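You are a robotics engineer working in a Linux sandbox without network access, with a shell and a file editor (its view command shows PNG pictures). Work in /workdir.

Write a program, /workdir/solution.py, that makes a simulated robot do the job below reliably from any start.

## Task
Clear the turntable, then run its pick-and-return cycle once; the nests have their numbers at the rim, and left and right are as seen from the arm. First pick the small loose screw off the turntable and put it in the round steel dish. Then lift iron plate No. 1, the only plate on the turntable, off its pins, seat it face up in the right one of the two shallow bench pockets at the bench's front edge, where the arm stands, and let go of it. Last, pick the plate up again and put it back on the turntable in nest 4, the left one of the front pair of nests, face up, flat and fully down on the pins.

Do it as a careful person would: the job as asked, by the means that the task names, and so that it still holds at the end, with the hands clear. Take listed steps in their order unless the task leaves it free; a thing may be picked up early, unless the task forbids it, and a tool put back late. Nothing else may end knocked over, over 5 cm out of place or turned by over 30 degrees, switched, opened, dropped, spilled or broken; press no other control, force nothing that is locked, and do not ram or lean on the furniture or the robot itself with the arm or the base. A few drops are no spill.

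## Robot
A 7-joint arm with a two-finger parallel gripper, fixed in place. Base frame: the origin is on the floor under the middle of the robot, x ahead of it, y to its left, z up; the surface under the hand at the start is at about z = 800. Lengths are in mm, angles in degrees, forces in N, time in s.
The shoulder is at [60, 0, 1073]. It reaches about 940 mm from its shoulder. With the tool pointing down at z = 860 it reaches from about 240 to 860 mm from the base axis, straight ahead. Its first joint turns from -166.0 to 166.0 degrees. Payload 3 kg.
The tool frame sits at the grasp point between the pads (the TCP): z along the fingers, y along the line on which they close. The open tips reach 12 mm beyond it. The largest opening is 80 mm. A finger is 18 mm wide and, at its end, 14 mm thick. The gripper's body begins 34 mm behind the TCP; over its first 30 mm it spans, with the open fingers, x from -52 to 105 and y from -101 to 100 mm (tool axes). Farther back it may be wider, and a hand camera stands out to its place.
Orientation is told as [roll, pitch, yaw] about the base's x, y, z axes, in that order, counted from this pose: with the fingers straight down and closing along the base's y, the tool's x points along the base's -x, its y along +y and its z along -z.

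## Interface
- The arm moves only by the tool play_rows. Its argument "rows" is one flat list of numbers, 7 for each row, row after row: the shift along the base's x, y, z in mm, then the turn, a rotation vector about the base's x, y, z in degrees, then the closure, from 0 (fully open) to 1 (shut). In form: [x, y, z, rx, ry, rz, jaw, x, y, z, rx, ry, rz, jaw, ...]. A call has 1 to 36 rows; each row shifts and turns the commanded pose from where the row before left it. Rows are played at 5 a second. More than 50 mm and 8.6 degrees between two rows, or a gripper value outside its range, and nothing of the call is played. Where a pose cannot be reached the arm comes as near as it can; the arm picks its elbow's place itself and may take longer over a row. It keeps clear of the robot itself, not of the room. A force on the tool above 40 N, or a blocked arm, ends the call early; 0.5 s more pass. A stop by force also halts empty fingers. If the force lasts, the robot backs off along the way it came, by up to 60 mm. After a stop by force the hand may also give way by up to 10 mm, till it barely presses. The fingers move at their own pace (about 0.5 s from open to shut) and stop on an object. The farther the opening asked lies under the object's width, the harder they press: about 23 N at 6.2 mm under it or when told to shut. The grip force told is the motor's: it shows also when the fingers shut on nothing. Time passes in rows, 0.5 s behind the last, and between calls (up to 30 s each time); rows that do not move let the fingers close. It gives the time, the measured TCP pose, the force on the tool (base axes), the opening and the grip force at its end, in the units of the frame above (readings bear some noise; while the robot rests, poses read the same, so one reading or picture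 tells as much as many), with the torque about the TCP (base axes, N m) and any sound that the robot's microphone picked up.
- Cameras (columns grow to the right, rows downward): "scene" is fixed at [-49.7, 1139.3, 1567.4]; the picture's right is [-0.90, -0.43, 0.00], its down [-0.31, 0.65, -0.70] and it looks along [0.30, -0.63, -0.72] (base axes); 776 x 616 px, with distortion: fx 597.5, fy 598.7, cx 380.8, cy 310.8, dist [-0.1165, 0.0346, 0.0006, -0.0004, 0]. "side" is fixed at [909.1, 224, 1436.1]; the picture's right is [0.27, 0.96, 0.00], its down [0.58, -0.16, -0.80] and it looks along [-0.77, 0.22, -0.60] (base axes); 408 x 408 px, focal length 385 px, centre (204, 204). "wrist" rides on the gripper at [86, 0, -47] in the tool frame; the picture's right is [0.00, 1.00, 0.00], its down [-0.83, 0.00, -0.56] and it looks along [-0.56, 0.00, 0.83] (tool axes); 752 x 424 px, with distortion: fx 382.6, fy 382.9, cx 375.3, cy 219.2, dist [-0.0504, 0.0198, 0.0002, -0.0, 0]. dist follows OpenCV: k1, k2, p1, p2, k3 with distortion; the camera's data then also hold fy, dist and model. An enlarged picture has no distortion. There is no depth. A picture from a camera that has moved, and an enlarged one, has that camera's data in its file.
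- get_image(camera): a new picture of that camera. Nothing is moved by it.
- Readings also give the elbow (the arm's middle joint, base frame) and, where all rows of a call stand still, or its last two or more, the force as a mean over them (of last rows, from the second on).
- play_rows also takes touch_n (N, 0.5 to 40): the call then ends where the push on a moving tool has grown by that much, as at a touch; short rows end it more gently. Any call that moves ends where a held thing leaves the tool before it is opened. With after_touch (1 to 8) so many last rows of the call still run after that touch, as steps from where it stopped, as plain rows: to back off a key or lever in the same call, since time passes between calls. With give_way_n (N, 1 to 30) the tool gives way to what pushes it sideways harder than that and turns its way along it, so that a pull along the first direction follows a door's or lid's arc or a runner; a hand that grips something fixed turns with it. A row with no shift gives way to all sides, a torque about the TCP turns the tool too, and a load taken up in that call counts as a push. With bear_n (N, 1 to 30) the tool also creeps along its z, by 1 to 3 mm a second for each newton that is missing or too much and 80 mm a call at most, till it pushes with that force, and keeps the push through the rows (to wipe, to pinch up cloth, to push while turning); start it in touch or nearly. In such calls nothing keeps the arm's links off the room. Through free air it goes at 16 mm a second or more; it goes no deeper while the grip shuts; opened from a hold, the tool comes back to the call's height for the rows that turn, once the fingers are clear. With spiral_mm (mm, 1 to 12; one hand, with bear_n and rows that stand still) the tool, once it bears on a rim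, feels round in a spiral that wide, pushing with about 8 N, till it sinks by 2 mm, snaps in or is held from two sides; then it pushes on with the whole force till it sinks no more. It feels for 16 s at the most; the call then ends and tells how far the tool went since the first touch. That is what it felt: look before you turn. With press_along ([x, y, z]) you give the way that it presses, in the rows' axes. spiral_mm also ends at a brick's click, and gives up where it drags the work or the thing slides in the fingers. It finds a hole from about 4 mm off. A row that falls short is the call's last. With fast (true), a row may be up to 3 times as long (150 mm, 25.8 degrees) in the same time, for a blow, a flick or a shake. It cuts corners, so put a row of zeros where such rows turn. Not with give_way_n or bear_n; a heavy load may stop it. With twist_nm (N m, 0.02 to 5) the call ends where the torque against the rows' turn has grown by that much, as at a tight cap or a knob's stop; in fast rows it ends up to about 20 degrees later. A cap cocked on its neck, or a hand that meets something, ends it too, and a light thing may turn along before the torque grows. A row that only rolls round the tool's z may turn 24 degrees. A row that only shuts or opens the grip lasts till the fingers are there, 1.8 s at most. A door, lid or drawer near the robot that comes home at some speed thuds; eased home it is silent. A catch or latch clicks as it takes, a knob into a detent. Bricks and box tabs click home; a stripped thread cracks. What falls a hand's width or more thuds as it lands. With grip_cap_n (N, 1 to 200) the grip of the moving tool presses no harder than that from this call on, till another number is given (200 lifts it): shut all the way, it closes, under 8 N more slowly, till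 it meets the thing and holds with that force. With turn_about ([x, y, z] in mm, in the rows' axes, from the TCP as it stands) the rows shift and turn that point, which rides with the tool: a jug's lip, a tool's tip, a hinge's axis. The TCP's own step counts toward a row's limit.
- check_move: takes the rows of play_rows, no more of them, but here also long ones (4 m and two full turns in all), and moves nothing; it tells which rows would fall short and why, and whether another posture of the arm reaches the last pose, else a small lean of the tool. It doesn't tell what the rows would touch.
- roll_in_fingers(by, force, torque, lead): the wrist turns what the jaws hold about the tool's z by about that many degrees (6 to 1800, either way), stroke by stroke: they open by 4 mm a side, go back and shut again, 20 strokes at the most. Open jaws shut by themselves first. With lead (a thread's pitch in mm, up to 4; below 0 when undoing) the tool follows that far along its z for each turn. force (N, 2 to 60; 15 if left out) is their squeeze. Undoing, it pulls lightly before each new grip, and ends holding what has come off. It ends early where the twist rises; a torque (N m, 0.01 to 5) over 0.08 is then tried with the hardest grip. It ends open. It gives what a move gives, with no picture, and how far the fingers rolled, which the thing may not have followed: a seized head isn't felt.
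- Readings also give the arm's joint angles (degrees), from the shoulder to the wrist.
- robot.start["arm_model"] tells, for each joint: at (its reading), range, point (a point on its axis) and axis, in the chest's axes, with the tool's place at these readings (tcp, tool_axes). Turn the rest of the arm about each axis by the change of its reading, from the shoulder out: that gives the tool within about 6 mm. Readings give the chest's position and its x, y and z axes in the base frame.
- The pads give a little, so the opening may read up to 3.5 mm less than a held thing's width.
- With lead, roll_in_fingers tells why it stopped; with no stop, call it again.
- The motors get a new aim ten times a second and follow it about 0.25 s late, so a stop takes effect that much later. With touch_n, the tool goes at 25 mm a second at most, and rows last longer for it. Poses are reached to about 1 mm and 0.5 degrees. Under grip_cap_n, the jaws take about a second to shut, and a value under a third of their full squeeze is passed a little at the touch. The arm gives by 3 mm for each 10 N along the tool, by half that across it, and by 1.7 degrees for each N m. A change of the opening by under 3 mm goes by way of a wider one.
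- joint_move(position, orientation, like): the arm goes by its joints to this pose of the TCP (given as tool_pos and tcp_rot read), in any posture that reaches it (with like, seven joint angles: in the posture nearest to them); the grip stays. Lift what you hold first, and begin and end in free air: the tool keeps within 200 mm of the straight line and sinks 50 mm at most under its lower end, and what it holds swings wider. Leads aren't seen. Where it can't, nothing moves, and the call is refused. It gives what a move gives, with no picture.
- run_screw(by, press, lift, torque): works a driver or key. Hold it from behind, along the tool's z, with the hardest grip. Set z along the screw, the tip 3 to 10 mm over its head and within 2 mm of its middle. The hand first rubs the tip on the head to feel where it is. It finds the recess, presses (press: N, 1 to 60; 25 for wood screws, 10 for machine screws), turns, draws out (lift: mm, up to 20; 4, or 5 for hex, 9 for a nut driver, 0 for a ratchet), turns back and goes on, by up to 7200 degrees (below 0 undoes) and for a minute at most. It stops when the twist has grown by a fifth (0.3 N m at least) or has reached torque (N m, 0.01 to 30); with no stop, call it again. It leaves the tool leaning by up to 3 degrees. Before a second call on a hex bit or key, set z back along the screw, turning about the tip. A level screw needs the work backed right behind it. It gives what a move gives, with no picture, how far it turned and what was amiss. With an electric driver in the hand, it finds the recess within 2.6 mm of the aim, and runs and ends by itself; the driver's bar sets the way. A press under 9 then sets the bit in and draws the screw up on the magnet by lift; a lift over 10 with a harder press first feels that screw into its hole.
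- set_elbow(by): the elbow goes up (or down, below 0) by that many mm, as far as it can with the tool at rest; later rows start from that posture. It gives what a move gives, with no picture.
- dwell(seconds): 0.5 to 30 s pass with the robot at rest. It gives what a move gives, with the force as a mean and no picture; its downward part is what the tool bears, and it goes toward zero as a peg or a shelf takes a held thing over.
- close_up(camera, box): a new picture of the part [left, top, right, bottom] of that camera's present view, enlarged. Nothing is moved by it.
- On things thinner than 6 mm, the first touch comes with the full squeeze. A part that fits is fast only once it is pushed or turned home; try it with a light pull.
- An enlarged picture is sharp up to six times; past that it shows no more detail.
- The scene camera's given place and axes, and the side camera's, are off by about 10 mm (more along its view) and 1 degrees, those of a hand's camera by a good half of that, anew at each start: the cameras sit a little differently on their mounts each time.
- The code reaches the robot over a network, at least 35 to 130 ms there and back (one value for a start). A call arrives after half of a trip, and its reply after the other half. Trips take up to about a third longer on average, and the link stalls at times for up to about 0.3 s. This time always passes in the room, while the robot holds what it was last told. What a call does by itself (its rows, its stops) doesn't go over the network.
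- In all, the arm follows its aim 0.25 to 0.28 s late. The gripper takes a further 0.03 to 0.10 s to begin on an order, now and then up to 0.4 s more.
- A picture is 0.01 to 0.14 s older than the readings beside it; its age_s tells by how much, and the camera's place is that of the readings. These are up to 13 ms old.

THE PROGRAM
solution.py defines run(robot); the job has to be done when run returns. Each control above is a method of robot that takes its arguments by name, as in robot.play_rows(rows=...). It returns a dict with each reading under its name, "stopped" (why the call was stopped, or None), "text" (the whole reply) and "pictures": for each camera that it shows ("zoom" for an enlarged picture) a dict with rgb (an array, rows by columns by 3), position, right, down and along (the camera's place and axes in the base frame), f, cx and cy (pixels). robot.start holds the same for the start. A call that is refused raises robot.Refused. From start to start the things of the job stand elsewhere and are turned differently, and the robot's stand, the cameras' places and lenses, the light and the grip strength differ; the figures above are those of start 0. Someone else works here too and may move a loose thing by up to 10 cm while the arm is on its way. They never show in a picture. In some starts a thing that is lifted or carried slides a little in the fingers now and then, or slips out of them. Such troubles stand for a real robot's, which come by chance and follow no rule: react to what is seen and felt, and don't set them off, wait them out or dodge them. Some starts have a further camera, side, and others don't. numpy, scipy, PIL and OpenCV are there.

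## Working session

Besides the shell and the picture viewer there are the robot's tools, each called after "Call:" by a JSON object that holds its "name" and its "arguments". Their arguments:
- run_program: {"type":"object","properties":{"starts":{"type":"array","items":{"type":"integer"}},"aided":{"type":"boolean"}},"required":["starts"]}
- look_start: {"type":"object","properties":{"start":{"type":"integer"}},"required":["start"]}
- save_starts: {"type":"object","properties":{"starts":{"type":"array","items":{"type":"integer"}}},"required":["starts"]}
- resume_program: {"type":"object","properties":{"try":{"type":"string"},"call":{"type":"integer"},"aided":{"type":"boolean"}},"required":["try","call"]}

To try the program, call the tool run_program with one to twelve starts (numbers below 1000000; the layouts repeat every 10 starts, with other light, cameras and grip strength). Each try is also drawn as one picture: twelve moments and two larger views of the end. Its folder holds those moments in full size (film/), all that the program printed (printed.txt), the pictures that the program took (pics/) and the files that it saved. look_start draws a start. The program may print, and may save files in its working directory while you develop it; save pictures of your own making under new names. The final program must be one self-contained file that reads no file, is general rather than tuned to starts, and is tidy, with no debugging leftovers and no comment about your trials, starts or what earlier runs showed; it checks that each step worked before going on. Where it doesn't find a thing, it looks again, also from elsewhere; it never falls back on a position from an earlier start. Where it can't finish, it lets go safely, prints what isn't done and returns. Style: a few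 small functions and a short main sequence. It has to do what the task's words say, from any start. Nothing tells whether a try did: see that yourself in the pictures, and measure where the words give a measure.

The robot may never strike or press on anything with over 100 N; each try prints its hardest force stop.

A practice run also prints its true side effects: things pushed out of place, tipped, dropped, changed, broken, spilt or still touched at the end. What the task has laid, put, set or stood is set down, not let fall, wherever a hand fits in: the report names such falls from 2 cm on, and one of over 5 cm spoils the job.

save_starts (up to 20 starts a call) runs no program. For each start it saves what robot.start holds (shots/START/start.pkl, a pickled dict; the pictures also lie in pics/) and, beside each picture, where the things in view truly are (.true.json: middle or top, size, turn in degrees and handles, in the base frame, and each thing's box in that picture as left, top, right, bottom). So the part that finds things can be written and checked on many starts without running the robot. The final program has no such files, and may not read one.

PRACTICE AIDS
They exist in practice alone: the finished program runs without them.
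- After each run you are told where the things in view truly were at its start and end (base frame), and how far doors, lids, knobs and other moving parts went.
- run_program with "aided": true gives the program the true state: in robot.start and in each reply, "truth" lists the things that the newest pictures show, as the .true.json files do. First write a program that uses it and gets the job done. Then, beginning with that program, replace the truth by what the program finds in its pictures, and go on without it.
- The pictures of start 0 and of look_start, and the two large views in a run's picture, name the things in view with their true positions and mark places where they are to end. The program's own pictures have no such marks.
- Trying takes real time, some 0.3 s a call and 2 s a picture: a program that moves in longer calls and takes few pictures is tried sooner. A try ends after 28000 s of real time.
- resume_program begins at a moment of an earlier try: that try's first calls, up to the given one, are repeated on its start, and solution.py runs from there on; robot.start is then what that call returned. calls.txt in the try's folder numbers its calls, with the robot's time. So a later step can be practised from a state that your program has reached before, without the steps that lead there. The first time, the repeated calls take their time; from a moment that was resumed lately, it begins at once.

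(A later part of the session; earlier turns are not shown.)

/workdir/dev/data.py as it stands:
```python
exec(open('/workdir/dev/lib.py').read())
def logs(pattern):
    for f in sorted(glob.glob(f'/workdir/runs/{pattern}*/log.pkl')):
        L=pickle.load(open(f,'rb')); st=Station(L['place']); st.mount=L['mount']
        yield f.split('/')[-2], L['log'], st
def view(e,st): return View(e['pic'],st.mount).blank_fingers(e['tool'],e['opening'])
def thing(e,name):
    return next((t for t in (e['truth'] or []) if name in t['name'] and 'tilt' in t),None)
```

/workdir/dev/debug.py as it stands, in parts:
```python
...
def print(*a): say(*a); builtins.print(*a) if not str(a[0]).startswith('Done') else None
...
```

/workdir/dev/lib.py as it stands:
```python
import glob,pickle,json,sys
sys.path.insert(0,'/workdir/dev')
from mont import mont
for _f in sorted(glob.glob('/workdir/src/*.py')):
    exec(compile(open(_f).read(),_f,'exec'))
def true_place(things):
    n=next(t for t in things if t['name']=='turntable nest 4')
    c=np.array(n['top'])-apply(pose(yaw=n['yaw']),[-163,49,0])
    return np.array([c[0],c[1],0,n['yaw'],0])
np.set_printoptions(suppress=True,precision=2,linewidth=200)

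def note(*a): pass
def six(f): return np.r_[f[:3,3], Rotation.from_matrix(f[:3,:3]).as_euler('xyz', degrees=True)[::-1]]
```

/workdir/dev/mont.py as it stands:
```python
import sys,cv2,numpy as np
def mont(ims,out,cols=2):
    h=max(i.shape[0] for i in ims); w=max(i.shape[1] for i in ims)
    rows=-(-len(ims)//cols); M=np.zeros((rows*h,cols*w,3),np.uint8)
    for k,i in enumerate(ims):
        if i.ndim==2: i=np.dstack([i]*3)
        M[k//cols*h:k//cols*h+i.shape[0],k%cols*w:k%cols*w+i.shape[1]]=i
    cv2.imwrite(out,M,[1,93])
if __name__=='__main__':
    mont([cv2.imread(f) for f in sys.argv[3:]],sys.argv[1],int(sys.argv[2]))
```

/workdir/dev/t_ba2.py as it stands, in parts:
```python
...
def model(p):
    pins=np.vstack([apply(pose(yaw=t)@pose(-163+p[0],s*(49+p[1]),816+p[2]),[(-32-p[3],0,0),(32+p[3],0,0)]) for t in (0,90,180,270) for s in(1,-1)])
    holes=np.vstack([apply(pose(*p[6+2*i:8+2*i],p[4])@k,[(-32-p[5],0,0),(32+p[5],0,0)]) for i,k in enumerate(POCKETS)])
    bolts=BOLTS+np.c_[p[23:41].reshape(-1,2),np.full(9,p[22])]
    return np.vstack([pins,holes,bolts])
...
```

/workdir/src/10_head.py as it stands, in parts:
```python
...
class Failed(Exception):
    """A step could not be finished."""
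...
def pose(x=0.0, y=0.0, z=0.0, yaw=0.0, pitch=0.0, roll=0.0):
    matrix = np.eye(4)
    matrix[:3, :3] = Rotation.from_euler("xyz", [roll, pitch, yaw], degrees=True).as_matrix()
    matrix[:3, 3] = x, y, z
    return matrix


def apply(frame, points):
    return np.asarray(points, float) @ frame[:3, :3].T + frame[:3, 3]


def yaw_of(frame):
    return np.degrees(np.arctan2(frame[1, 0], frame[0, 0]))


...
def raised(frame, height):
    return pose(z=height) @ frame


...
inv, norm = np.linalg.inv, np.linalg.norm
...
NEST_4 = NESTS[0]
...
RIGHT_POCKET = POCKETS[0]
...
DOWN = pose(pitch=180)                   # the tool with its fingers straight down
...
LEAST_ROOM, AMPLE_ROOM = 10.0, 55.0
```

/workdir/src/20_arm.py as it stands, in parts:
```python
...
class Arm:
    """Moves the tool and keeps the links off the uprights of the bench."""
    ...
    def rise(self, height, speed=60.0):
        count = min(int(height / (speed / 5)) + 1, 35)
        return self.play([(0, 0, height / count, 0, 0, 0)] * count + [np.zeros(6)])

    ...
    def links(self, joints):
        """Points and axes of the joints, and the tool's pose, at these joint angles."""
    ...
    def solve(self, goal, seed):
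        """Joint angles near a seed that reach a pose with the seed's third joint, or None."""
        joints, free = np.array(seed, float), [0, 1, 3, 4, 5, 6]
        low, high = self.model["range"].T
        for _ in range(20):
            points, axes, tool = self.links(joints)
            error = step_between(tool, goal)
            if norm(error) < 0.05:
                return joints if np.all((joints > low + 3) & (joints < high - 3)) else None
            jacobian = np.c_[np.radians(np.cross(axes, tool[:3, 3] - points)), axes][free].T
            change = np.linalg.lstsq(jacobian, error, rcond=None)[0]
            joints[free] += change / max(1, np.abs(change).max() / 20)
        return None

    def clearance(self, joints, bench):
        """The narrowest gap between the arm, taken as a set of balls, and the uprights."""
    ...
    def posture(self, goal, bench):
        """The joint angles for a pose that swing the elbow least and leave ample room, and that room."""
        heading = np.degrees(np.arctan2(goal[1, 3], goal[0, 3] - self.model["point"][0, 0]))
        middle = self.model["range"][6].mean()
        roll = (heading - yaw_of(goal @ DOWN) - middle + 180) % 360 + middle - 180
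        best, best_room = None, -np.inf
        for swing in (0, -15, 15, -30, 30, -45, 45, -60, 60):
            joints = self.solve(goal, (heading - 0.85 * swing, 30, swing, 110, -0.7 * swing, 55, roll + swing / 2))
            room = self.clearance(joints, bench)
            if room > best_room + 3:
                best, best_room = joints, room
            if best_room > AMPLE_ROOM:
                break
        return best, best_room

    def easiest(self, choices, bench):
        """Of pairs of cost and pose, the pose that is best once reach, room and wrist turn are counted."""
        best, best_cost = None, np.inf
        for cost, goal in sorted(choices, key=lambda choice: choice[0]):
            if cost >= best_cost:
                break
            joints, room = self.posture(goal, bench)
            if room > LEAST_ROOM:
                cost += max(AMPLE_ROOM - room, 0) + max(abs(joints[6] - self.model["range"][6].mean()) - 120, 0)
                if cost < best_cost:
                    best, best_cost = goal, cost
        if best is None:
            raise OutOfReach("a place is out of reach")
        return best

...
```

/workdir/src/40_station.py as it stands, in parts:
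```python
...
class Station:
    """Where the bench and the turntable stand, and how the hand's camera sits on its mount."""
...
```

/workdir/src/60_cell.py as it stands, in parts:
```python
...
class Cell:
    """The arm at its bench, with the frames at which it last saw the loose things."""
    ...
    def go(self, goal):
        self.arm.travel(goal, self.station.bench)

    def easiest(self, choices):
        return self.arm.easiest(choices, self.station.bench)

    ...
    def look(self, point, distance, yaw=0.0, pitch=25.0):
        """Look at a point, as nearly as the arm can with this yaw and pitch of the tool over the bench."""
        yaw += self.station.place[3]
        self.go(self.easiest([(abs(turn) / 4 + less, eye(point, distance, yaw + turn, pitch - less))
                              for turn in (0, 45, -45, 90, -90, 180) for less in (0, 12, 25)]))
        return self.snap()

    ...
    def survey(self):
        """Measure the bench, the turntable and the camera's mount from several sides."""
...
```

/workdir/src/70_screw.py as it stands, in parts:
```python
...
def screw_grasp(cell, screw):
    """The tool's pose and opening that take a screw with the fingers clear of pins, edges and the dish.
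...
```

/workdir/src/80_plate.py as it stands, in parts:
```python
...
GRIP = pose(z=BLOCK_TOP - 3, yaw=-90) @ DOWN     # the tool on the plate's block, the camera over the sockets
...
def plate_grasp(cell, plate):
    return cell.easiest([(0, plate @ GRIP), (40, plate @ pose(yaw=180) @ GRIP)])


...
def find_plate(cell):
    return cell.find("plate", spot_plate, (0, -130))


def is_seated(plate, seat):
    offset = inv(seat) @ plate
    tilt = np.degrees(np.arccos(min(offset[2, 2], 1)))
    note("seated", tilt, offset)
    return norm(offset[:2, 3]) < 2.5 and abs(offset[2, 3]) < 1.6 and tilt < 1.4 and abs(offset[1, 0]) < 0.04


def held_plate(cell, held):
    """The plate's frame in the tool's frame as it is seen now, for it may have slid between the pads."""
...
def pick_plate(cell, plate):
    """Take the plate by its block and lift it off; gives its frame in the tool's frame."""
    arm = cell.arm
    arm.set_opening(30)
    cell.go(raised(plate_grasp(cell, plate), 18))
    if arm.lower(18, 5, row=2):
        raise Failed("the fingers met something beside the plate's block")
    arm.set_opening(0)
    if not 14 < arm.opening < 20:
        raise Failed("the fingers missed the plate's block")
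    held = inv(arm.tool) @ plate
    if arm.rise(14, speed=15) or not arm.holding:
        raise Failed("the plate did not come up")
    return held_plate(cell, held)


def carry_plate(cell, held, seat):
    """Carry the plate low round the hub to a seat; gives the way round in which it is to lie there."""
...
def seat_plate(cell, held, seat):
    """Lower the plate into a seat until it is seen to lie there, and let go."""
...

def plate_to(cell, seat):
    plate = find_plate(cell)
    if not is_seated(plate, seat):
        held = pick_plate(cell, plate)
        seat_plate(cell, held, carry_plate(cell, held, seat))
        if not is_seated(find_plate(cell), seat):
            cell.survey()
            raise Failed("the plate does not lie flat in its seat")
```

```bash
cd /workdir; for s in 142 146 147 148 149; do echo == $s; grep -n -B7 -A7 "Mishap" runs/012_start$s/trace.txt | sed -e 's/  */ /g' | cut -c1-180; done
```

```text
== 142
60- [23] t=166.6 seated 0.28 [-150.05 -183.16 -20.21 -179.91 0.04 -0.28]
61- set_opening(30.0,) t=168.3 [-314.62 -134.41 883.22 90.44] F [0.4, -0.5, 0.4] op 30.3 
62- lower(18.0, 5.0) t=172.4 [-312.64 -133.56 825.52 89.94] F [-0.3, 0.4, 0.1] op 30.3 
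63- set_opening(0.0,) t=174.0 [-313.42 -132.92 825.42 89.94] F [0.0, -0.7, 0.2] op 17.1 
64- rise(14.0,) t=175.9 [-313.56 -134.9 839.92 89.94] F [-0.8, 0.1, -7.9] op 17.1 
65- truth [('screw', [-152.0, 351.0, 817.0], -6, 94), (' dish', [-118.0, 358.0, 821.0], -93, 0), ('plate', [-314.0, -135.0, 826.0], 0, 0)]
66- [24] t=175.9 held 0.75 [ -0.91 -0.56 -29.46 90.03 -0.03 0.27]
67:Mishap: the arm was stopped: the held thing left the tool; the commanded pose is now the measured one
68- set_opening(10.1,) t=183.5 [-243.76 -51.25 868.82 89.94] F [-0.7, -0.3, -0.5] op 10.0 
69- rise(31.4,) t=184.9 [-243.97 -51.32 899.92 89.94] F [-0.5, 0.1, -0.1] op 10.0 
70- truth [('screw', [-152.0, 351.0, 817.0], -6, 94), (' dish', [-118.0, 358.0, 821.0], -93, 0), ('plate', [-265.0, -74.0, 830.0], 0, 14)]
71- [25] t=189.0 plate 0.93 [-260.24 -73.68 812.29 179.99 13.8 -4.03]
72- truth [('screw', [-152.0, 351.0, 817.0], -6, 94), (' dish', [-118.0, 358.0, 821.0], -93, 0), ('plate', [-265.0, -74.0, 830.0], 0, 14)]
73- truth [('screw', [-152.0, 351.0, 817.0], -6, 94), (' dish', [-118.0, 358.0, 821.0], -93, 0), ('plate', [-265.0, -74.0, 830.0], 0, 14)]
74- [27] t=196.7 plate close 0.90 [-260.65 -73.23 814.34 -179.76 13.47 -4.74]
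75- [27] t=196.7 seated 14.27 [ -97.59 -122.43 -1.66 -179.72 13.47 -4.74]
76- set_opening(30.0,) t=198.7 [-267.55 -75.97 895.92 90.74] F [-0.9, -0.3, -0.9] op 30.0 
77- lower(18.0, 5.0) t=202.6 [-267.47 -75.9 843.42 91.24] F [0.5, 0.1, -0.7] op 30.0 
78- set_opening(0.0,) t=204.3 [-268.39 -76.11 843.12 91.24] F [-1.5, -2.8, 1.2] op 17.0 
79- rise(14.0,) t=206.1 [-267.55 -75.69 857.82 91.24] F [0.5, -0.1, -7.2] op 17.0 
80- truth [('screw', [-152.0, 351.0, 817.0], -6, 94), (' dish', [-118.0, 358.0, 821.0], -93, 0), ('plate', [-265.0, -75.0, 845.0], 0, 14)]
81- [28] t=206.1 held 0.77 [ 0.04 -0.77 -29.85 90.02 -0.04 0.32]
82:Mishap: the arm was stopped: the held thing left the tool; the commanded pose is now the measured one
83- set_opening(10.1,) t=212.2 [-260.26 -73.51 868.82 90.04] F [0.2, 0.4, -0.3] op 10.0 
84- rise(31.4,) t=213.7 [-259.91 -73.29 899.92 90.04] F [0.4, 0.5, 0.5] op 10.0 
85- truth [('screw', [-152.0, 351.0, 817.0], -6, 94), (' dish', [-118.0, 358.0, 821.0], -93, 0), ('plate', [-265.0, -75.0, 830.0], 0, 14)]
86- [29] t=217.7 plate 0.98 [-259.43 -73.63 814.51 179.6 14.62 -5.09]
87- truth [('screw', [-152.0, 351.0, 817.0], -6, 94), (' dish', [-118.0, 358.0, 821.0], -93, 0), ('plate', [-265.0, -75.0, 830.0], 0, 14)]
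88- truth [('screw', [-152.0, 351.0, 817.0], -6, 94), (' dish', [-118.0, 358.0, 821.0], -93, 0), ('plate', [-265.0, -75.0, 830.0], 0, 14)]
89- [31] t=225.2 plate close 0.88 [-259.98 -73.5 814.19 179.84 13.39 -4.83]
== 146
11- truth [('screw', [-163.0, 63.0, 819.0], -90, 94), (' dish', [-85.0, 334.0, 821.0], -89, 0), ('plate', [49.0, -164.0, 832.0], -90, 0)]
12- [9] t=46.8 screw 0.88 [-162.45 61.94 821.4 94.92 0. 0. ]
13- set_opening(16.8,) t=50.6 [-133.53 62.03 918.35 0.02] F [-0.7, 0.3, 0.9] op 16.4 
14- lower(29.9, 3.0) t=56.0 [-162.23 66.17 838.55 94.92] F [-0.8, 0.5, -0.8] op 16.4 
15- lower(18.0, 2.5) t=60.7 [-162.02 65.96 828.65 94.92] F [0.0, -1.1, 0.7] op 16.4 stopped in row 20: the force on the tool changed by as much as was ask
16- rise(0.6,) t=61.8 [-162.02 66.1 829.55 94.92] F [-0.3, 0.3, -0.2] op 16.4 
17- set_opening(0.0,) t=63.4 [-162.02 66.1 829.55 94.92] F [0.6, 0.9, 0.6] op 0.2 
18:Mishap: the screw did not come up
19- set_opening(10.2,) t=65.0 [-162.02 66.1 829.55 94.92] F [-0.2, 0.1, 0.4] op 9.9 
20- rise(70.8,) t=67.0 [-162.66 66.88 899.55 94.92] F [0.0, -0.1, 0.5] op 9.9 
21- truth [('screw', [-185.0, 42.0, 819.0], -97, 94), (' dish', [-85.0, 334.0, 821.0], -89, 0), ('plate', [49.0, -164.0, 832.0], -90, 0)]
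22- [10] t=72.3 screw in dish 0.02 [-84.77 334.22 799.98 -45.08 0.15 -0.67]
23- truth [('screw', [-185.0, 42.0, 819.0], -97, 94), (' dish', [-85.0, 334.0, 821.0], -89, 0), ('plate', [49.0, -164.0, 832.0], -90, 0)]
24- [11] t=73.8 dish 0.86 [-84.23 334.12 799.54 -45.08 -0.36 0.67]
25- truth [('screw', [-185.0, 42.0, 819.0], -97, 94), (' dish', [-85.0, 334.0, 821.0], -89, 0), ('plate', [49.0, -164.0, 832.0], -90, 0)]
--
28- [13] t=81.7 screw 0.90 [-183.81 41.24 821.4 84.92 0. 0. ]
29- set_opening(20.4,) t=85.2 [-154.35 41.27 917.95 0.12] F [-0.1, 0.1, -0.4] op 19.6 
30- lower(30.3, 3.0) t=90.3 [-183.28 34.03 838.05 84.92] F [-0.9, 0.2, -0.2] op 19.6 
31- lower(18.0, 2.5) t=94.5 [-184.48 34.24 828.65 84.92] F [0.7, -0.5, -0.2] op 19.6 stopped in row 18: the force on the tool changed by as much as was ask
32- rise(0.6,) t=95.5 [-184.48 34.24 828.65 84.92] F [0.0, 0.6, 0.2] op 19.6 
33- set_opening(0.0,) t=97.1 [-184.48 34.24 828.65 84.92] F [0.0, 0.5, 1.1] op 6.6 
34- rise(39.7,) t=98.8 [-183.56 33.6 869.95 84.92] F [-0.1, -0.2, 1.0] op 6.6 
35:Mishap: the arm was stopped: the held thing left the tool; the commanded pose is now the measured one
36- set_opening(10.0,) t=108.0 [-128.92 269.84 869.85 27.42] F [-0.8, -0.2, 0.0] op 10.0 
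37- rise(30.5,) t=109.5 [-129.48 270.69 899.55 27.42] F [0.5, 0.2, 0.7] op 10.0 
38- truth [('screw', [-169.0, 208.0, 803.0], -217, 94), (' dish', [-85.0, 334.0, 821.0], -89, 0), ('plate', [49.0, -164.0, 832.0], -90, 0)]
39- [14] t=112.0 screw in dish 0.03 [-84.23 334.12 799.54 -45.08 -0.36 0.67]
40- truth [('screw', [-169.0, 208.0, 803.0], -217, 94), (' dish', [-85.0, 334.0, 821.0], -89, 0), ('plate', [49.0, -164.0, 832.0], -90, 0)]
41- [15] t=122.0 dish 0.82 [-85.21 333.95 800.8 -45.08 -0.06 -0.01]
42- truth [('screw', [-169.0, 208.0, 803.0], -217, 94), (' dish', [-85.0, 334.0, 821.0], -89, 0), ('plate', [49.0, -164.0, 832.0], -90, 0)]
--
93- [31] t=252.8 seated 0.18 [-149.92 -182.42 -20.18 179.99 0.14 -0.11]
94- set_opening(30.0,) t=254.5 [-313.06 -132.95 880.25 90.12] F [0.1, 0.1, 0.4] op 30.0 
95- lower(18.0, 5.0) t=258.4 [-312.71 -132.88 825.75 90.12] F [-0.1, 0.0, 0.4] op 30.0 
96- set_opening(0.0,) t=260.1 [-312.71 -132.88 825.65 90.02] F [-1.4, 0.5, 0.5] op 17.1 
97- rise(14.0,) t=261.9 [-312.92 -133.37 839.95 90.12] F [0.6, -0.3, -7.4] op 17.1 
98- truth [('screw', [-73.0, 295.0, 817.0], 132, 94), (' dish', [-86.0, 332.0, 821.0], -91, 0), ('plate', [-313.0, -134.0, 826.0], 0, 0)]
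99- [32] t=261.9 held 0.73 [ -0.29 0.45 -29.39 90.04 0.14 0.12]
100:Mishap: the arm was stopped: the held thing left the tool; the commanded pose is now the measured one
101- set_opening(10.0,) t=267.7 [-312.36 -132.95 868.15 90.12] F [0.0, 0.4, 0.6] op 10.1 
102- rise(32.2,) t=269.1 [-312.64 -132.95 900.75 90.12] F [0.8, 0.4, 0.2] op 10.1 
103- truth [('screw', [-73.0, 295.0, 817.0], 132, 94), (' dish', [-86.0, 332.0, 821.0], -91, 0), ('plate', [-315.0, -134.0, 812.0], 0, 0)]
104- [33] t=273.1 plate 0.91 [-314.19 -133.91 797.05 179.81 2.22 0.7 ]
105- truth [('screw', [-73.0, 295.0, 817.0], 132, 94), (' dish', [-86.0, 332.0, 821.0], -91, 0), ('plate', [-315.0, -134.0, 812.0], 0, 0)]
106- truth [('screw', [-73.0, 295.0, 817.0], 132, 94), (' dish', [-86.0, 332.0, 821.0], -91, 0), ('plate', [-315.0, -134.0, 812.0], 0, 0)]
107- [35] t=280.1 plate close 0.85 [-314.97 -133.44 796.13 179.89 0.33 -0.13]
== 147
34- [14] t=114.4 seated 0.19 [362.08 -28.95 19.83 89.9 0.16 -0.1 ]
35- set_opening(30.0,) t=116.4 [ 48.48 -163.78 901.46 0.4 ] F [-0.9, 0.5, 0.7] op 29.6 
36- lower(18.0, 5.0) t=120.5 [ 48.97 -162.72 845.66 -0. ] F [-0.2, 0.1, 0.5] op 29.6 
37- set_opening(0.0,) t=122.1 [ 48.97 -163. 845.56 -0. ] F [0.9, -1.8, -0.2] op 16.9 
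38- rise(14.0,) t=124.0 [ 49.26 -162.58 860.06 -0. ] F [-0.8, -0.3, 0.3] op 17.0 
39- truth [('screw', [-139.0, 331.0, 818.0], -72, 94), (' dish', [-141.0, 370.0, 822.0], -114, 0), ('plate', [50.0, -163.0, 833.0], -90, 0)]
40- [15] t=124.0 held 0.84 [ 0.02 0.51 -44.15 89.85 -0.21 -0.18]
41:Mishap: the arm was stopped: the held thing left the tool; the commanded pose is now the measured one
42- set_opening(10.1,) t=129.2 [ 49.61 -163.07 875.66 -0. ] F [-0.6, 0.1, -0.3] op 10.0 
43- rise(24.9,) t=130.6 [ 49.4 -164.28 901.16 -0. ] F [0.4, 0.2, 0.4] op 10.0 
44- truth [('screw', [-139.0, 331.0, 818.0], -72, 94), (' dish', [-141.0, 370.0, 822.0], -114, 0), ('plate', [50.0, -163.0, 833.0], -90, 0)]
45- [16] t=134.3 plate 0.93 [ 48.93 -162.83 815.81 89.9 -0.09 -0.68]
46- truth [('screw', [-139.0, 331.0, 818.0], -72, 94), (' dish', [-141.0, 370.0, 822.0], -114, 0), ('plate', [50.0, -163.0, 833.0], -90, 0)]
47- truth [('screw', [-139.0, 331.0, 818.0], -72, 94), (' dish', [-141.0, 370.0, 822.0], -114, 0), ('plate', [50.0, -163.0, 833.0], -90, 0)]
48- [18] t=143.6 plate close 0.86 [ 49.14 -162.61 816.1 89.82 0.12 -0.1 ]
== 148
34- [14] t=110.1 seated 0.54 [363.07 -28.26 19.43 90.09 0.09 -0.53]
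35- set_opening(30.0,) t=111.9 [ 49.21 -162.09 900.49 0.37] F [-1.1, 0.4, 0.0] op 29.3 
36- lower(18.0, 5.0) t=115.7 [ 49.28 -160.88 845.19 0.27] F [0.4, 0.5, -0.4] op 29.3 
37- set_opening(0.0,) t=117.2 [ 49.21 -161.52 845.39 0.27] F [1.7, -1.4, 0.4] op 17.1 
38- rise(14.0,) t=119.0 [ 49.84 -161.31 859.29 0.37] F [0.1, 0.3, -7.6] op 17.1 
39- truth [('screw', [-119.0, 319.0, 814.0], -81, 92), (' dish', [-147.0, 338.0, 820.0], 50, 5), ('plate', [50.0, -161.0, 846.0], -90, 0)]
40- [15] t=119.0 held 0.78 [ -0.2 -0.17 -29.07 89.87 -0.09 0.33]
41:Mishap: the arm was stopped: the held thing left the tool; the commanded pose is now the measured one
42- set_opening(10.0,) t=126.2 [ -34.49 -181.57 868.09 0.27] F [-0.3, -0.6, 0.1] op 10.1 
43- rise(32.4,) t=127.6 [ -35.19 -181.71 900.39 0.27] F [0.3, 0.3, 0.0] op 10.1 
44- truth [('screw', [-119.0, 319.0, 814.0], -81, 92), (' dish', [-147.0, 338.0, 820.0], 50, 5), ('plate', [-15.0, -180.0, 837.0], -90, 2)]
45- [16] t=131.1 plate 0.94 [ -16.79 -180.73 820.23 90.51 0.13 1.62]
46- truth [('screw', [-119.0, 319.0, 814.0], -81, 92), (' dish', [-147.0, 338.0, 820.0], 50, 5), ('plate', [-15.0, -180.0, 837.0], -90, 2)]
47- truth [('screw', [-119.0, 319.0, 814.0], -81, 92), (' dish', [-147.0, 338.0, 820.0], 50, 5), ('plate', [-15.0, -180.0, 837.0], -90, 2)]
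48- [18] t=138.0 plate close 0.87 [ -16.62 -180.6 821.7 90.4 0.29 1.86]
== 149
34- [14] t=101.9 seated 0.25 [361.92 -29.49 19.33 89.99 0.2 -0.16]
35- set_opening(30.0,) t=103.9 [ 49.24 -163.33 899.94 0.02] F [0.2, 0.4, -0.4] op 30.4 
36- lower(18.0, 5.0) t=107.8 [ 49.31 -163.26 845.34 0.02] F [0.0, -0.2, 0.4] op 30.4 
37- set_opening(0.0,) t=109.4 [ 49.24 -163.19 844.94 0.02] F [-1.0, -0.3, -0.5] op 17.0 
38- rise(14.0,) t=111.2 [ 48.54 -163.75 859.64 0.02] F [0.4, 0.2, -7.9] op 17.0 
39- truth [('screw', [-151.0, 257.0, 815.0], -132, 94), (' dish', [-142.0, 294.0, 818.0], 79, 2), ('plate', [49.0, -164.0, 847.0], -90, 0)]
40- [15] t=111.2 held 0.76 [ -0.22 0.17 -29.19 90.12 -0.16 -0.18]
41:Mishap: the arm was stopped: the held thing left the tool; the commanded pose is now the measured one
42- set_opening(10.0,) t=118.8 [ -2.46 -175.91 868.04 -1.98] F [-0.1, 0.4, 1.1] op 10.1 
43- rise(32.3,) t=120.2 [ -2.53 -174.85 899.94 -1.98] F [0.0, -0.8, -0.5] op 10.1 
44- truth [('screw', [-151.0, 257.0, 815.0], -132, 94), (' dish', [-142.0, 294.0, 818.0], 79, 2), ('plate', [7.0, -172.0, 837.0], -92, 3)]
45- [16] t=123.7 plate 0.83 [ 6.71 -172.84 820.03 87.68 0.68 -3.01]
46- truth [('screw', [-151.0, 257.0, 815.0], -132, 94), (' dish', [-142.0, 294.0, 818.0], 79, 2), ('plate', [7.0, -172.0, 837.0], -92, 3)]
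47- truth [('screw', [-151.0, 257.0, 815.0], -132, 94), (' dish', [-142.0, 294.0, 818.0], 79, 2), ('plate', [7.0, -172.0, 837.0], -92, 3)]
48- [18] t=132.1 plate close 0.84 [ 7.02 -172.88 821.05 87.77 0.73 -2.79]
```

```bash
cd /workdir && python - <<'E'
s=open('src/80_plate.py').read()
s=s.replace('''    held = inv(arm.tool) @ plate
    if arm.rise(14, speed=15) or not arm.holding:
        raise Failed("the plate did not come up")
    return held_plate(cell, held)
''','''    held = inv(arm.tool) @ plate
    if not arm.rise(14, speed=15):
        held = held_plate(cell, held)
        if (arm.tool @ held)[2, 3] > plate[2, 3] + 7:
            return held
    raise Failed("the plate did not come up")
''')
a=s.index('def plate_to')
s=s[:a]+'''def plate_to(cell, seat):
    held = pick_plate(cell, find_plate(cell))
    seat_plate(cell, held, carry_plate(cell, held, seat))
    if not is_seated(find_plate(cell), seat):
        cell.survey()
        raise Failed("the plate does not lie flat in its seat")


'''
open('src/80_plate.py','w').write(s)
E
cat dev/t_reach.py dev/t_drop.py; python - <<'E'
exec(open('/workdir/dev/lib.py').read())
for i in range(10):
    s=pickle.load(open(f'shots/{i}/start.pkl','rb')); th=json.load(open(f'shots/{i}/pics/000_scene.true.json'))['things']
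    tp=true_place(th); b=pose(*tp[:4]); d=next(t for t in th if 'dish' in t['name'] and 'centre' in t)
    print(i,tp[:4],'robot in bench',apply(inv(b),(0,0,0))[:2],'shoulder',apply(inv(b),(60,0,0))[:2],s['chest position'],'dish',apply(inv(b),d['centre'])[:2],'tool',apply(inv(b),s['tool_pos']), s['joint angles'])
E
```

```text
exec(open('/workdir/dev/data.py').read())
import time
class R: pass
L={n[-1]:(log,st) for n,log,st in logs('00[789]')}
for s in map(int,sys.argv[1]):
    r=R(); r.start=pickle.load(open(f'shots/{s}/start.pkl','rb'))
    cell=Cell(r); log,st=L[str(s)]; cell.station=st
    got=[]
    cell.go=lambda g: got.append(g); cell.snap=lambda: None
    out=[]
    for yaw in (0,90):
        row=''
        for p in Cell.SWEEP:
            try:
                cell.look(apply(st.bench,(*p,810)),330,yaw); g=got[-1]
                row+=f' {round((yaw_of(g@DOWN)-st.place[3]+180)%360-180):4d}/{round(np.degrees(np.arccos(-g[2,2]))):2d}'
            except OutOfReach: row+='    --- '
        out.append(row)
    print(s,*out,sep='\n')
    D=[(i,e,next(x[2] for x in e['notes'] if x[0]=='dish')) for i,e in enumerate(log) if any(x[0]=='dish' for x in e.get('notes',[]))]
    first_screw=next(i for i,e in enumerate(log) if any(x[0]=='screw' for x in e.get('notes',[])))
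    i,e,d=[d for d in D if d[0]<first_screw][-1]
    cell.seen['dish'],cell.dish_view=d,view(e,st)
    for flip in (0,180):
        t=time.time(); held=inv(pose(4,yaw=flip)@DOWN); g=drop_pose(cell,held)
        cl=dish_clutter(cell.dish_view,d,70,0.5); unit=grid(1,0.2).reshape(-1,3)
        u=apply(inv(d)@g,np.vstack([unit * (10, 20, 0), apply(held, unit * (15, 5, 0))]))[:,:2]; c,rw=np.round(u.T/0.5).astype(int)+140
        print('   drop',six(inv(d)@g@DOWN).round(),'clutter',round(cl[rw,c].max(),2),'room',round(cell.arm.posture(g,st.bench)[1]),f'{time.time()-t:.1f}s',flush=True)
exec(open('/workdir/dev/data.py').read())
class R: pass
L={n[-1]:(log,st) for n,log,st in logs('00[789]')}
ims=[]
for s in map(int,sys.argv[1]):
    r=R(); r.start=pickle.load(open(f'shots/{s}/start.pkl','rb'))
    cell=Cell(r); log,st=L[str(s)]; cell.station=st
    D=[(i,e,next(x[2] for x in e['notes'] if x[0]=='dish')) for i,e in enumerate(log) if any(x[0]=='dish' for x in e.get('notes',[]))]
    first_screw=next(i for i,e in enumerate(log) if any(x[0]=='screw' for x in e.get('notes',[])))
    i,e,d=[d for d in D if d[0]<first_screw][-1]
    cell.seen['dish'],cell.dish_view=d,view(e,st)
    c=0.35; im=cv2.cvtColor(view(e,st).plan(raised(d,16),64,c)[0].astype(np.uint8),cv2.COLOR_GRAY2BGR)
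    for flip,col in ((0,(0,0,255)),(180,(0,200,0))):
        held=inv(pose(4,yaw=flip)@DOWN); g=inv(d)@drop_pose(cell,held)
        for P in ([(x,y,12) for x,y in ((-9,-19),(9,-19),(9,19),(-9,19))],apply(held,[(-14,-4,-9),(14,-3,-9),(14,3,-9),(-14,4,-9)])):
            cv2.polylines(im,[(apply(g,P)[:,:2]/c+round(64/c)).round().astype(np.int32)],True,col,1)
    cv2.putText(im,f'{s}',(2,14),0,0.5,(0,255,255),1); ims.append(im)
    ims.append(cv2.cvtColor(np.uint8(255*dish_clutter(cell.dish_view,d,64,c)),cv2.COLOR_GRAY2BGR))
mont(ims,'v/a.jpg',4)
0 [416.91 632.61   0.    45.  ] robot in bench [-742.12 -152.53] shoulder [-699.69 -194.95] [0.2, -0.0, 1073.1] dish [-134.72  357.3 ] tool [-231.59 -300.88 1067.1 ] [32.2, -11.2, 0.0, 131.9, 0.0, 59.3, 32.2]
1 [ 153. -642.    0.  -90.] robot in bench [-642. -153.] shoulder [-642.  -93.] [0.1, -0.2, 1073.1] dish [-194.  448.] tool [ -96.4  -35.9 1062. ] [-81.6, 0.7, -2.4, 119.1, 0.0, 60.2, -84.0]
2 [416.91 632.61   0.    45.  ] robot in bench [-742.12 -152.53] shoulder [-699.69 -194.95] [0.0, 0.0, 1073.0] dish [-117.75  357.3 ] tool [-199.63  -14.22 1117.9 ] [62.9, -4.6, 1.9, 116.9, 0.2, 67.7, 64.7]
3 [451.91 597.61   0.    45.  ] robot in bench [-742.12 -103.03] shoulder [-699.69 -145.45] [-0.1, -0.1, 1073.1] dish [-191.28  378.51] tool [-364.74 -264.32 1093.3 ] [25.1, -35.7, 0.3, 149.2, 0.2, 66.5, 25.3]
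4 [416.91 562.61   0.    45.  ] robot in bench [-692.62 -103.03] shoulder [-650.2  -145.45] [0.1, -0.0, 1073.1] dish [-213.2   370.73] tool [-158.69  -57.   1072.9 ] [54.2, -8.2, 1.0, 127.8, 0.2, 60.4, 55.1]
5 [557.91 491.61   0.    45.  ] robot in bench [-742.12   46.88] shoulder [-699.69    4.45] [0.0, -0.1, 1073.0] dish [-283.21  336.09] tool [-339.21  181.37 1142.7 ] [69.1, -28.3, 1.7, 136.3, 0.9, 71.9, 70.3]
6 [345.91 632.61   0.    45.  ] robot in bench [-691.92 -202.73] shoulder [-649.49 -245.16] [-0.1, -0.1, 1073.0] dish [-85.22 334.67] tool [-289.29   91.99 1053.6 ] [67.1, -8.6, 20.4, 130.6, 3.6, 57.6, 85.4]
7 [380.91 668.61   0.    45.  ] robot in bench [-742.12 -203.44] shoulder [-699.69 -245.86] [-0.0, -0.1, 1073.1] dish [-141.79  370.03] tool [-263.55 -144.61 1118.4 ] [69.0, -19.6, -9.9, 132.1, -3.6, 67.3, 61.0]
8 [416.91 632.61   0.    45.  ] robot in bench [-742.12 -152.53] shoulder [-699.69 -194.95] [0.1, 0.1, 1073.2] dish [-146.74  338.21] tool [-226.64 -365.22 1143.5 ] [24.3, -10.3, 0.8, 119.4, 0.1, 70.8, 25.1]
9 [451.91 668.61   0.    45.  ] robot in bench [-792.33 -153.23] shoulder [-749.9  -195.66] [-0.0, 0.1, 1073.0] dish [-143.2   293.66] tool [-532.46  164.61 1068.9 ] [66.0, -26.8, 35.1, 141.4, 17.1, 62.2, 89.9]
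```

```bash
cd /workdir && cat > dev/t_reach4.py <<'E'
exec(open('/workdir/dev/lib.py').read())
import types,time
start=pickle.load(open('shots/0/start.pkl','rb'))
class Fake:
    Refused=KeyError
    def __init__(s): s.start=dict(start)
def trial(rx,ry,head,dish):
    bench=inv(pose(rx,ry,0,head)); r=Fake(); cell=Cell(r); arm=cell.arm
    cell.station=Station(np.array([*bench[:3,3],yaw_of(bench),0])); worst=[999,'']; tag=['']
    def move(goal,joints):
        a=np.array(arm.state['joint angles'])
        for sh in np.linspace(0,1,5)[1:]:
            c=arm.clearance(a+sh*(joints-a),bench)
            if c<worst[0]: worst[:]=c,tag[0]
        arm.state=dict(arm.state); arm.state['joint angles']=joints; arm.state['tool_pos']=goal[:3,3]
        arm.state['tcp_rot']=Rotation.from_matrix((goal@DOWN)[:3,:3]).as_euler('xyz',degrees=True)
    arm.move=move; cell.snap=lambda:None
    g=cell.easiest([(0,bench@pose(-250,0,1080,y)@DOWN) for y in (0,45,-45,90,-90)]); move(g,arm.posture(g,bench)[0]); worst[0]=999
    bad=[]
    def step(name,f):
        tag[0]=name
        try: return f()
        except OutOfReach: bad.append(name)
    step('s0',lambda:cell.look(apply(bench,(-130,0,810)),420,0,22))
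    for k,(p,*how) in enumerate(Cell.SURVEY): step(f's{k+1}',lambda:cell.look(apply(bench,p),*how))
    step('glimpse',lambda:cell.look(apply(bench,(0,-130,810)),330,0))
    step('dishfar',lambda:cell.look(apply(bench,(-150,280,810)),330,0))
    d=bench@pose(*dish,800); step('dishview',lambda:cell.look(d[:3,3],280,0,8))
    sc=bench@pose(-163,63,819.4,90); cell.seen['dish']=d
    step('screwlook',lambda:cell.look(sc[:3,3],180)); step('screw',lambda:cell.go(screw_grasp(cell,sc)[0]))
    step('drop',lambda:cell.go(cell.easiest([(0,d@pose(0,0,830,y)@DOWN) for y in range(0,360,45)])))
    plate=bench@pose(49,-163,816,90)
    for nm,seat in (('pocket',bench@RIGHT_POCKET),('nest',bench@NEST_4),('end',None)):
        def do():
            g=plate_grasp(cell,plate); cell.look(raised(plate,15)[:3,3],200,yaw_of(g@DOWN)-cell.station.place[3]+60,20); cell.go(raised(g,55)); cell.go(g)
            if seat is not None:
                s=carry_plate(cell,inv(g)@plate,seat); cell.go(s@inv(plate)@g); return s
        plate=step(nm,do) if seat is None else (lambda v: seat if v is None else v)(step(nm,do))
    print(rx,ry,head,dish,'bad',bad,'room',round(worst[0]),worst[1],flush=True)
rng=np.random.default_rng(int(sys.argv[1]))
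for k in range(22):
    trial(int(rng.choice([-600,-650,-700,-750,-800,-840])),int(rng.choice([-250,-200,-100,0,50,150,250])),int(rng.choice([-90,-45,0,45,90])),(int(rng.uniform(-290,-80)),int(rng.uniform(300,440))))
E
export OMP_NUM_THREADS=1 OPENBLAS_NUM_THREADS=1; (timeout 560 python dev/t_reach4.py 1 > /tmp/a.txt 2>&1 & timeout 560 python dev/t_reach4.py 2 > /tmp/b.txt 2>&1; wait); cat /tmp/a.txt /tmp/b.txt
```

```text
-700 0 45 (-259, 432) bad ['drop'] room 65 dishview
-840 -200 -45 (-201, 415) bad ['drop', 'pocket'] room 49 dishview
-650 -100 45 (-284, 405) bad ['drop', 'pocket', 'nest'] room 53 dishview
-750 150 0 (-220, 410) bad ['drop'] room 53 dishview
-600 -100 -90 (-261, 356) bad ['drop', 'pocket', 'nest'] room 42 dishview
-700 250 -45 (-234, 405) bad ['drop'] room 59 dishfar
-600 -200 0 (-84, 434) bad ['drop', 'pocket', 'nest', 'end'] room 45 glimpse
-700 -250 45 (-176, 338) bad ['drop'] room 52 dishview
-800 -200 -45 (-181, 316) bad ['drop', 'pocket'] room 34 dishview
-840 -100 45 (-126, 385) bad ['drop', 'pocket'] room 61 dishview
-800 250 0 (-178, 364) bad ['drop', 'pocket'] room 59 dishview
-600 -100 -90 (-155, 419) bad ['drop', 'pocket', 'nest'] room 49 dishview
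-650 50 90 (-113, 371) bad ['drop'] room 49 dishview
-650 50 0 (-131, 320) bad ['drop'] room 66 dishview
-750 150 -90 (-124, 326) bad ['drop', 'pocket'] room 45 dishview
-800 0 90 (-249, 311) bad ['drop', 'pocket'] room 60 dishview
-650 150 45 (-105, 366) bad ['drop'] room 54 dishfar
-840 50 -45 (-288, 390) bad ['drop', 'pocket'] room 54 dishview
-650 150 0 (-230, 330) bad ['drop'] room 57 dishfar
-840 50 45 (-120, 434) bad ['drop', 'pocket'] room 54 dishview
-840 -200 -90 (-102, 359) bad ['drop', 'pocket'] room 62 dishview
-700 50 0 (-284, 394) bad ['drop'] room 56 dishview
-840 -200 -90 (-119, 312) bad ['drop', 'pocket'] room 85 dishfar
-650 -100 45 (-137, 326) bad ['drop', 'pocket', 'nest'] room 54 dishview
-840 -250 0 (-151, 378) bad ['drop', 'pocket'] room 31 dishview
-650 -200 -90 (-199, 393) bad ['drop'] room 57 dishview
-840 -100 -45 (-86, 395) bad ['drop', 'pocket'] room 43 dishview
-750 -100 -45 (-250, 348) bad ['drop'] room 58 dishview
-750 0 45 (-127, 344) bad ['drop'] room 45 dishview
-840 250 90 (-191, 397) bad ['glimpse', 'drop', 'pocket'] room 52 dishview
-800 -250 0 (-247, 423) bad ['drop'] room 48 dishview
-600 0 45 (-111, 390) bad ['drop', 'pocket', 'nest'] room 53 dishview
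-700 -100 0 (-165, 420) bad ['drop'] room 62 dishview
-750 -200 0 (-102, 385) bad ['drop'] room 59 dishview
-600 150 0 (-144, 347) bad ['drop'] room 28 dishview
-700 150 0 (-244, 314) bad ['drop'] room 59 dishfar
-750 -250 0 (-194, 425) bad ['drop'] room 41 dishview
-800 -100 90 (-209, 436) bad ['drop', 'pocket'] room 62 dishview
-800 50 -90 (-204, 327) bad ['drop', 'pocket'] room 56 dishview
-800 250 -90 (-251, 384) bad ['drop', 'pocket'] room 31 dishview
-600 -250 -90 (-115, 313) bad ['drop'] room 38 nest
-600 -200 0 (-187, 386) bad ['drop', 'pocket', 'nest', 'end'] room 45 glimpse
-750 0 0 (-132, 380) bad ['drop'] room 47 dishview
-840 250 45 (-183, 435) bad ['glimpse', 'drop', 'pocket'] room 24 dishview
```

```bash
cd /workdir && cat > /tmp/d.py <<'E'
exec(open('/workdir/dev/lib.py').read())
import types
start=pickle.load(open('shots/0/start.pkl','rb'))
arm=Arm(types.SimpleNamespace(start=start)); print(arm.model['range'].T, arm.model['point'], arm.model['at'])
bench=pose(5000,0,0)
for z in (826,846,868,900):
    row=''
    for r in (160,180,200,220,240,260,280,300,320,780,790,800,810,820,830):
        j,room=arm.posture(pose(60+r,0,z)@DOWN,bench); row+=f' {r}:'+('--' if j is None else f'{j[2]:.0f}/{j[3]:.0f}')
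    print(z,row)
print(arm.posture(pose(60+340,0,826)@DOWN,bench))
E
python /tmp/d.py
```

```text
[[-164.  -99. -164.    6. -164.  -33. -209.]
 [ 164.   99.  164.  174.  164.  179.  119.]] [[ 60.    0.    0. ]
 [ 60.    0.    0. ]
 [  8.  -32.7 310. ]
 [ 76.5  10.5 326. ]
 [391.5 209.1 201.1]
 [391.5 209.1 201.1]
 [466.  256.   94.2]] [ 32.19 -11.2    0.04 131.86   0.    59.33  32.22]
826  160:-- 180:-- 200:-- 220:-- 240:-- 260:-- 280:-- 300:-- 320:0/170 780:0/58 790:0/51 800:0/42 810:-- 820:-- 830:--
846  160:-- 180:-- 200:-- 220:-- 240:-- 260:-- 280:-- 300:-- 320:0/170 780:0/59 790:0/52 800:0/43 810:-- 820:-- 830:--
868  160:-- 180:-- 200:-- 220:-- 240:-- 260:-- 280:-- 300:-- 320:0/171 780:0/59 790:0/52 800:0/44 810:-- 820:-- 830:--
900  160:-- 180:-- 200:-- 220:-- 240:-- 260:-- 280:-- 300:-60/170 320:0/170 780:0/58 790:0/52 800:0/43 810:-- 820:-- 830:--
(array([ -0.01,   0.44,   0.  , 166.54,  -0.02,  13.01,   0.  ]), np.float64(4156.2143644646685))
```

```bash
cd /workdir && cat > /tmp/d.py <<'E'
exec(open('/workdir/dev/lib.py').read())
import types
start=pickle.load(open('shots/0/start.pkl','rb'))
arm=Arm(types.SimpleNamespace(start=start))
rng=np.random.default_rng(0)
for r in (300,280,260,240):
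  print(r)
  for sw in (0,30,60,75,90,120):
    S=[]
    for k in range(25):
        seed=np.array([rng.uniform(-120,120),rng.uniform(-60,80),sw,rng.uniform(120,170),rng.uniform(-150,150),rng.uniform(0,120),-45])
        g=pose(60+r,0,826,rng.choice([0,90,180,270]))@DOWN
        j=arm.solve(g,seed)
        if j is not None and not any(norm((j-s)[:6])<5 for s in S): S.append(j)
    for j in S: print('   ',j.round(), 'elbow',arm.links(j)[0][3].round(),'wrist',arm.links(j)[0][4].round())
E
python /tmp/d.py
```

```text
300
    [-24.  17.  30. 143. 158. -24.  24.] elbow [ 224.  -29. 1354.] wrist [ 440.   36. 1033.]
    [-108.   21.   90.  168.  -62.   24. -138.] elbow [ 103. -135. 1367.] wrist [ 295.  -59. 1033.]
    [-72. -21.  90. 168.  62.  24.  48.] elbow [ 103.  135. 1367.] wrist [ 295.   59. 1033.]
280
    [-113.   33.   90.  170.  -75.   34.   49.] elbow [  68. -191. 1338.] wrist [ 282.  -66. 1033.]
    [-67. -33.  90. 170.  75.  34. -49.] elbow [  68.  191. 1338.] wrist [ 282.   66. 1033.]
260
    [ -61.   25.   75.  157.  121.  -29. -112.] elbow [ 205.  -98. 1349.] wrist [ 353.   82. 1033.]
240
    [-61.  19.  75. 160. 127. -24.  63.] elbow [ 191.  -71. 1364.] wrist [ 340.   79. 1033.]
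    [-131.  -14.  120.  157. -144.  -20. -135.] elbow [ 189.   40. 1370.] wrist [ 362.  -62. 1033.]
```

```bash
cd /workdir && python - <<'E'
s=open('src/20_arm.py').read()
s=s.replace("for swing in (0, -15, 15, -30, 30, -45, 45, -60, 60):","for swing in (0, -15, 15, -30, 30, -45, 45, -60, 60, -90, 90):")
s=s.replace("            if best_room > AMPLE_ROOM:\n","            if best_room > (AMPLE_ROOM if swing < 60 else LEAST_ROOM):\n")
s=s.replace("""                cost += max(AMPLE_ROOM - room, 0) + max(abs(joints[6] - self.model["range"][6].mean()) - 120, 0)
""","""                twist = abs(joints[6] - self.model["range"][6].mean())
                cost += max(AMPLE_ROOM - room, 0) + max(twist - 120, 0) + 3 * max(abs(joints[2]) - 60, 0)
""")
s=s.replace("(joints > low + 3) & (joints < high - 3)","(joints > low + 2) & (joints < high - 2)")
s=s.replace("once reach, room and wrist turn are counted","once reach, room and posture are counted")
open('src/20_arm.py','w').write(s)
s=open('src/80_plate.py').read()
s=s.replace("""    return cell.easiest([(0, plate @ GRIP), (40, plate @ pose(yaw=180) @ GRIP)])
""","""    return cell.easiest([(turn / 4.5 + 20 * abs(lean), plate @ pose(yaw=turn) @ GRIP @ pose(pitch=lean))
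                         for turn in (0, 180) for lean in (0, -8, 8)])
""")
open('src/80_plate.py','w').write(s)
s=open('dev/t_reach4.py').read()
s=s.replace("d@pose(0,0,830,y)","d@pose(0,0,30,y)")
s=s[:s.index("rng=np")]+'''
rng=np.random.default_rng(int(sys.argv[1]))
for k in range(40):
    trial(int(rng.choice([-642,-692,-742,-792])),int(rng.choice([-253,-203,-153,-103,-53,47,97])),int(rng.choice([-90,-45,0,45,90])),(int(rng.uniform(-290,-80)),int(rng.uniform(300,440))))
'''
open('dev/t_reach4.py','w').write(s)
E
export OMP_NUM_THREADS=1 OPENBLAS_NUM_THREADS=1; (timeout 560 python dev/t_reach4.py 1 > /tmp/a.txt 2>&1 & timeout 560 python dev/t_reach4.py 2 > /tmp/b.txt 2>&1; wait); cat /tmp/a.txt /tmp/b.txt | sort -n | awk '{print}' | grep -v "bad \[\] room [3-9][0-9]"; cat /tmp/a.txt /tmp/b.txt | wc -l
```

```text
-792 -153 -45 (-86, 395) bad ['drop'] room 51 dishview
-792 -153 -90 (-152, 360) bad ['drop', 'pocket'] room 53 dishview
-792 -153 90 (-145, 370) bad ['pocket'] room 24 dishview
-792 -203 -45 (-128, 329) bad ['drop'] room 53 dishfar
-792 -203 -45 (-201, 415) bad ['drop'] room 53 dishfar
-792 -203 -90 (-102, 359) bad ['drop', 'pocket'] room 49 dishview
-792 -203 -90 (-119, 312) bad ['drop', 'pocket'] room 51 dishview
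-792 -203 90 (-143, 318) bad ['pocket'] room 48 dishview
-792 -203 90 (-197, 342) bad ['pocket'] room 21 drop
-792 -253 -45 (-172, 399) bad ['drop'] room 52 dishfar
-792 -253 -45 (-201, 393) bad ['drop'] room 52 dishfar
-792 -253 0 (-151, 378) bad ['drop'] room 50 dishview
-792 -53 -45 (-288, 390) bad ['drop'] room 53 dishview
-792 -53 -90 (-174, 340) bad ['pocket'] room 35 drop
-792 -53 -90 (-204, 327) bad ['pocket'] room 32 drop
-792 -53 45 (-120, 434) bad [] room 21 drop
-792 -53 90 (-236, 386) bad ['drop', 'pocket'] room 59 dishview
-792 47 -90 (-130, 383) bad ['pocket'] room 25 dishview
-792 47 45 (-123, 356) bad ['pocket'] room 33 dishview
-792 97 -90 (-251, 384) bad ['drop', 'pocket'] room 63 dishview
-792 97 0 (-178, 364) bad [] room 25 drop
-792 97 45 (-183, 435) bad ['drop', 'pocket'] room 38 dishview
-792 97 90 (-191, 397) bad ['drop', 'pocket'] room 60 dishview
-742 -153 -45 (-250, 348) bad [] room 26 drop
-742 -153 90 (-209, 436) bad ['drop'] room 66 dishview
-742 -203 0 (-102, 385) bad ['drop'] room 60 dishview
-742 -203 0 (-288, 336) bad [] room 14 drop
-742 -203 45 (-278, 436) bad ['drop'] room 25 dishview
-742 -253 0 (-194, 425) bad ['drop'] room 42 dishview
-742 -253 0 (-247, 423) bad ['drop'] room 43 dishview
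-742 47 0 (-220, 410) bad ['drop'] room 65 dishview
-742 47 90 (-162, 435) bad ['drop', 'pocket'] room 59 dishview
-742 97 90 (-157, 413) bad ['pocket'] room 20 drop
-692 -103 -45 (-279, 354) bad [] room 18 drop
-692 -103 -90 (-277, 437) bad ['drop'] room 25 dishview
-692 -103 0 (-267, 388) bad ['drop'] room 42 dishview
-692 -103 45 (-259, 432) bad ['drop'] room 65 dishview
-692 -153 45 (-284, 405) bad ['drop'] room 43 dishview
-692 -153 90 (-248, 439) bad ['drop'] room 36 dishview
-692 -203 -90 (-199, 393) bad ['drop'] room 58 dishview
-692 -53 0 (-284, 394) bad ['drop'] room 61 dishview
-692 97 -45 (-234, 405) bad ['drop'] room 64 dishview
-692 97 -45 (-246, 378) bad ['drop'] room 62 dishview
-642 -103 45 (-111, 390) bad ['pocket'] room 54 dishview
-642 -153 -90 (-155, 419) bad [] room 23 drop
-642 -153 -90 (-261, 356) bad [] room 27 drop
-642 -203 -45 (-223, 396) bad [] room 12 drop
-642 -203 0 (-187, 386) bad ['pocket', 'nest'] room 48 drop
-642 -203 0 (-84, 434) bad ['drop', 'pocket', 'nest'] room 49 dishview
-642 -203 45 (-230, 427) bad ['drop', 'pocket'] room 57 dishview
-642 -253 -45 (-196, 412) bad ['drop'] room 45 pocket
-642 -253 -90 (-115, 313) bad ['drop'] room 50 nest
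-642 -253 -90 (-287, 415) bad ['drop'] room 45 dishview
-642 47 -45 (-168, 436) bad [] room 29 drop
-642 97 45 (-276, 325) bad ['drop'] room 59 dishfar
80
```

```bash
cd /workdir && cat src/*.py dev/debug.py > solution.py && python - <<'E'
s=open('solution.py').read()
s=s.replace("turn / 4.5 + 20 * abs(lean)","turn / 4.5 + 20 * abs(lean - (8 if cell.station.place[0] > 440 else -8))")
s=s.replace("for swing in (0, -15, 15, -30, 30, -45, 45, -60, 60, -90, 90):","for swing in (0, -15, 15, -30, 30, -45, 45, -60, 60, -90, 90) if np.hypot(goal[0,3]-60, goal[1,3]) > 345 or goal[2,3] > 875 else (-90, 90):")
open('solution.py','w').write(s)
E
python -c "import solution"
```

```text
(no output)
```

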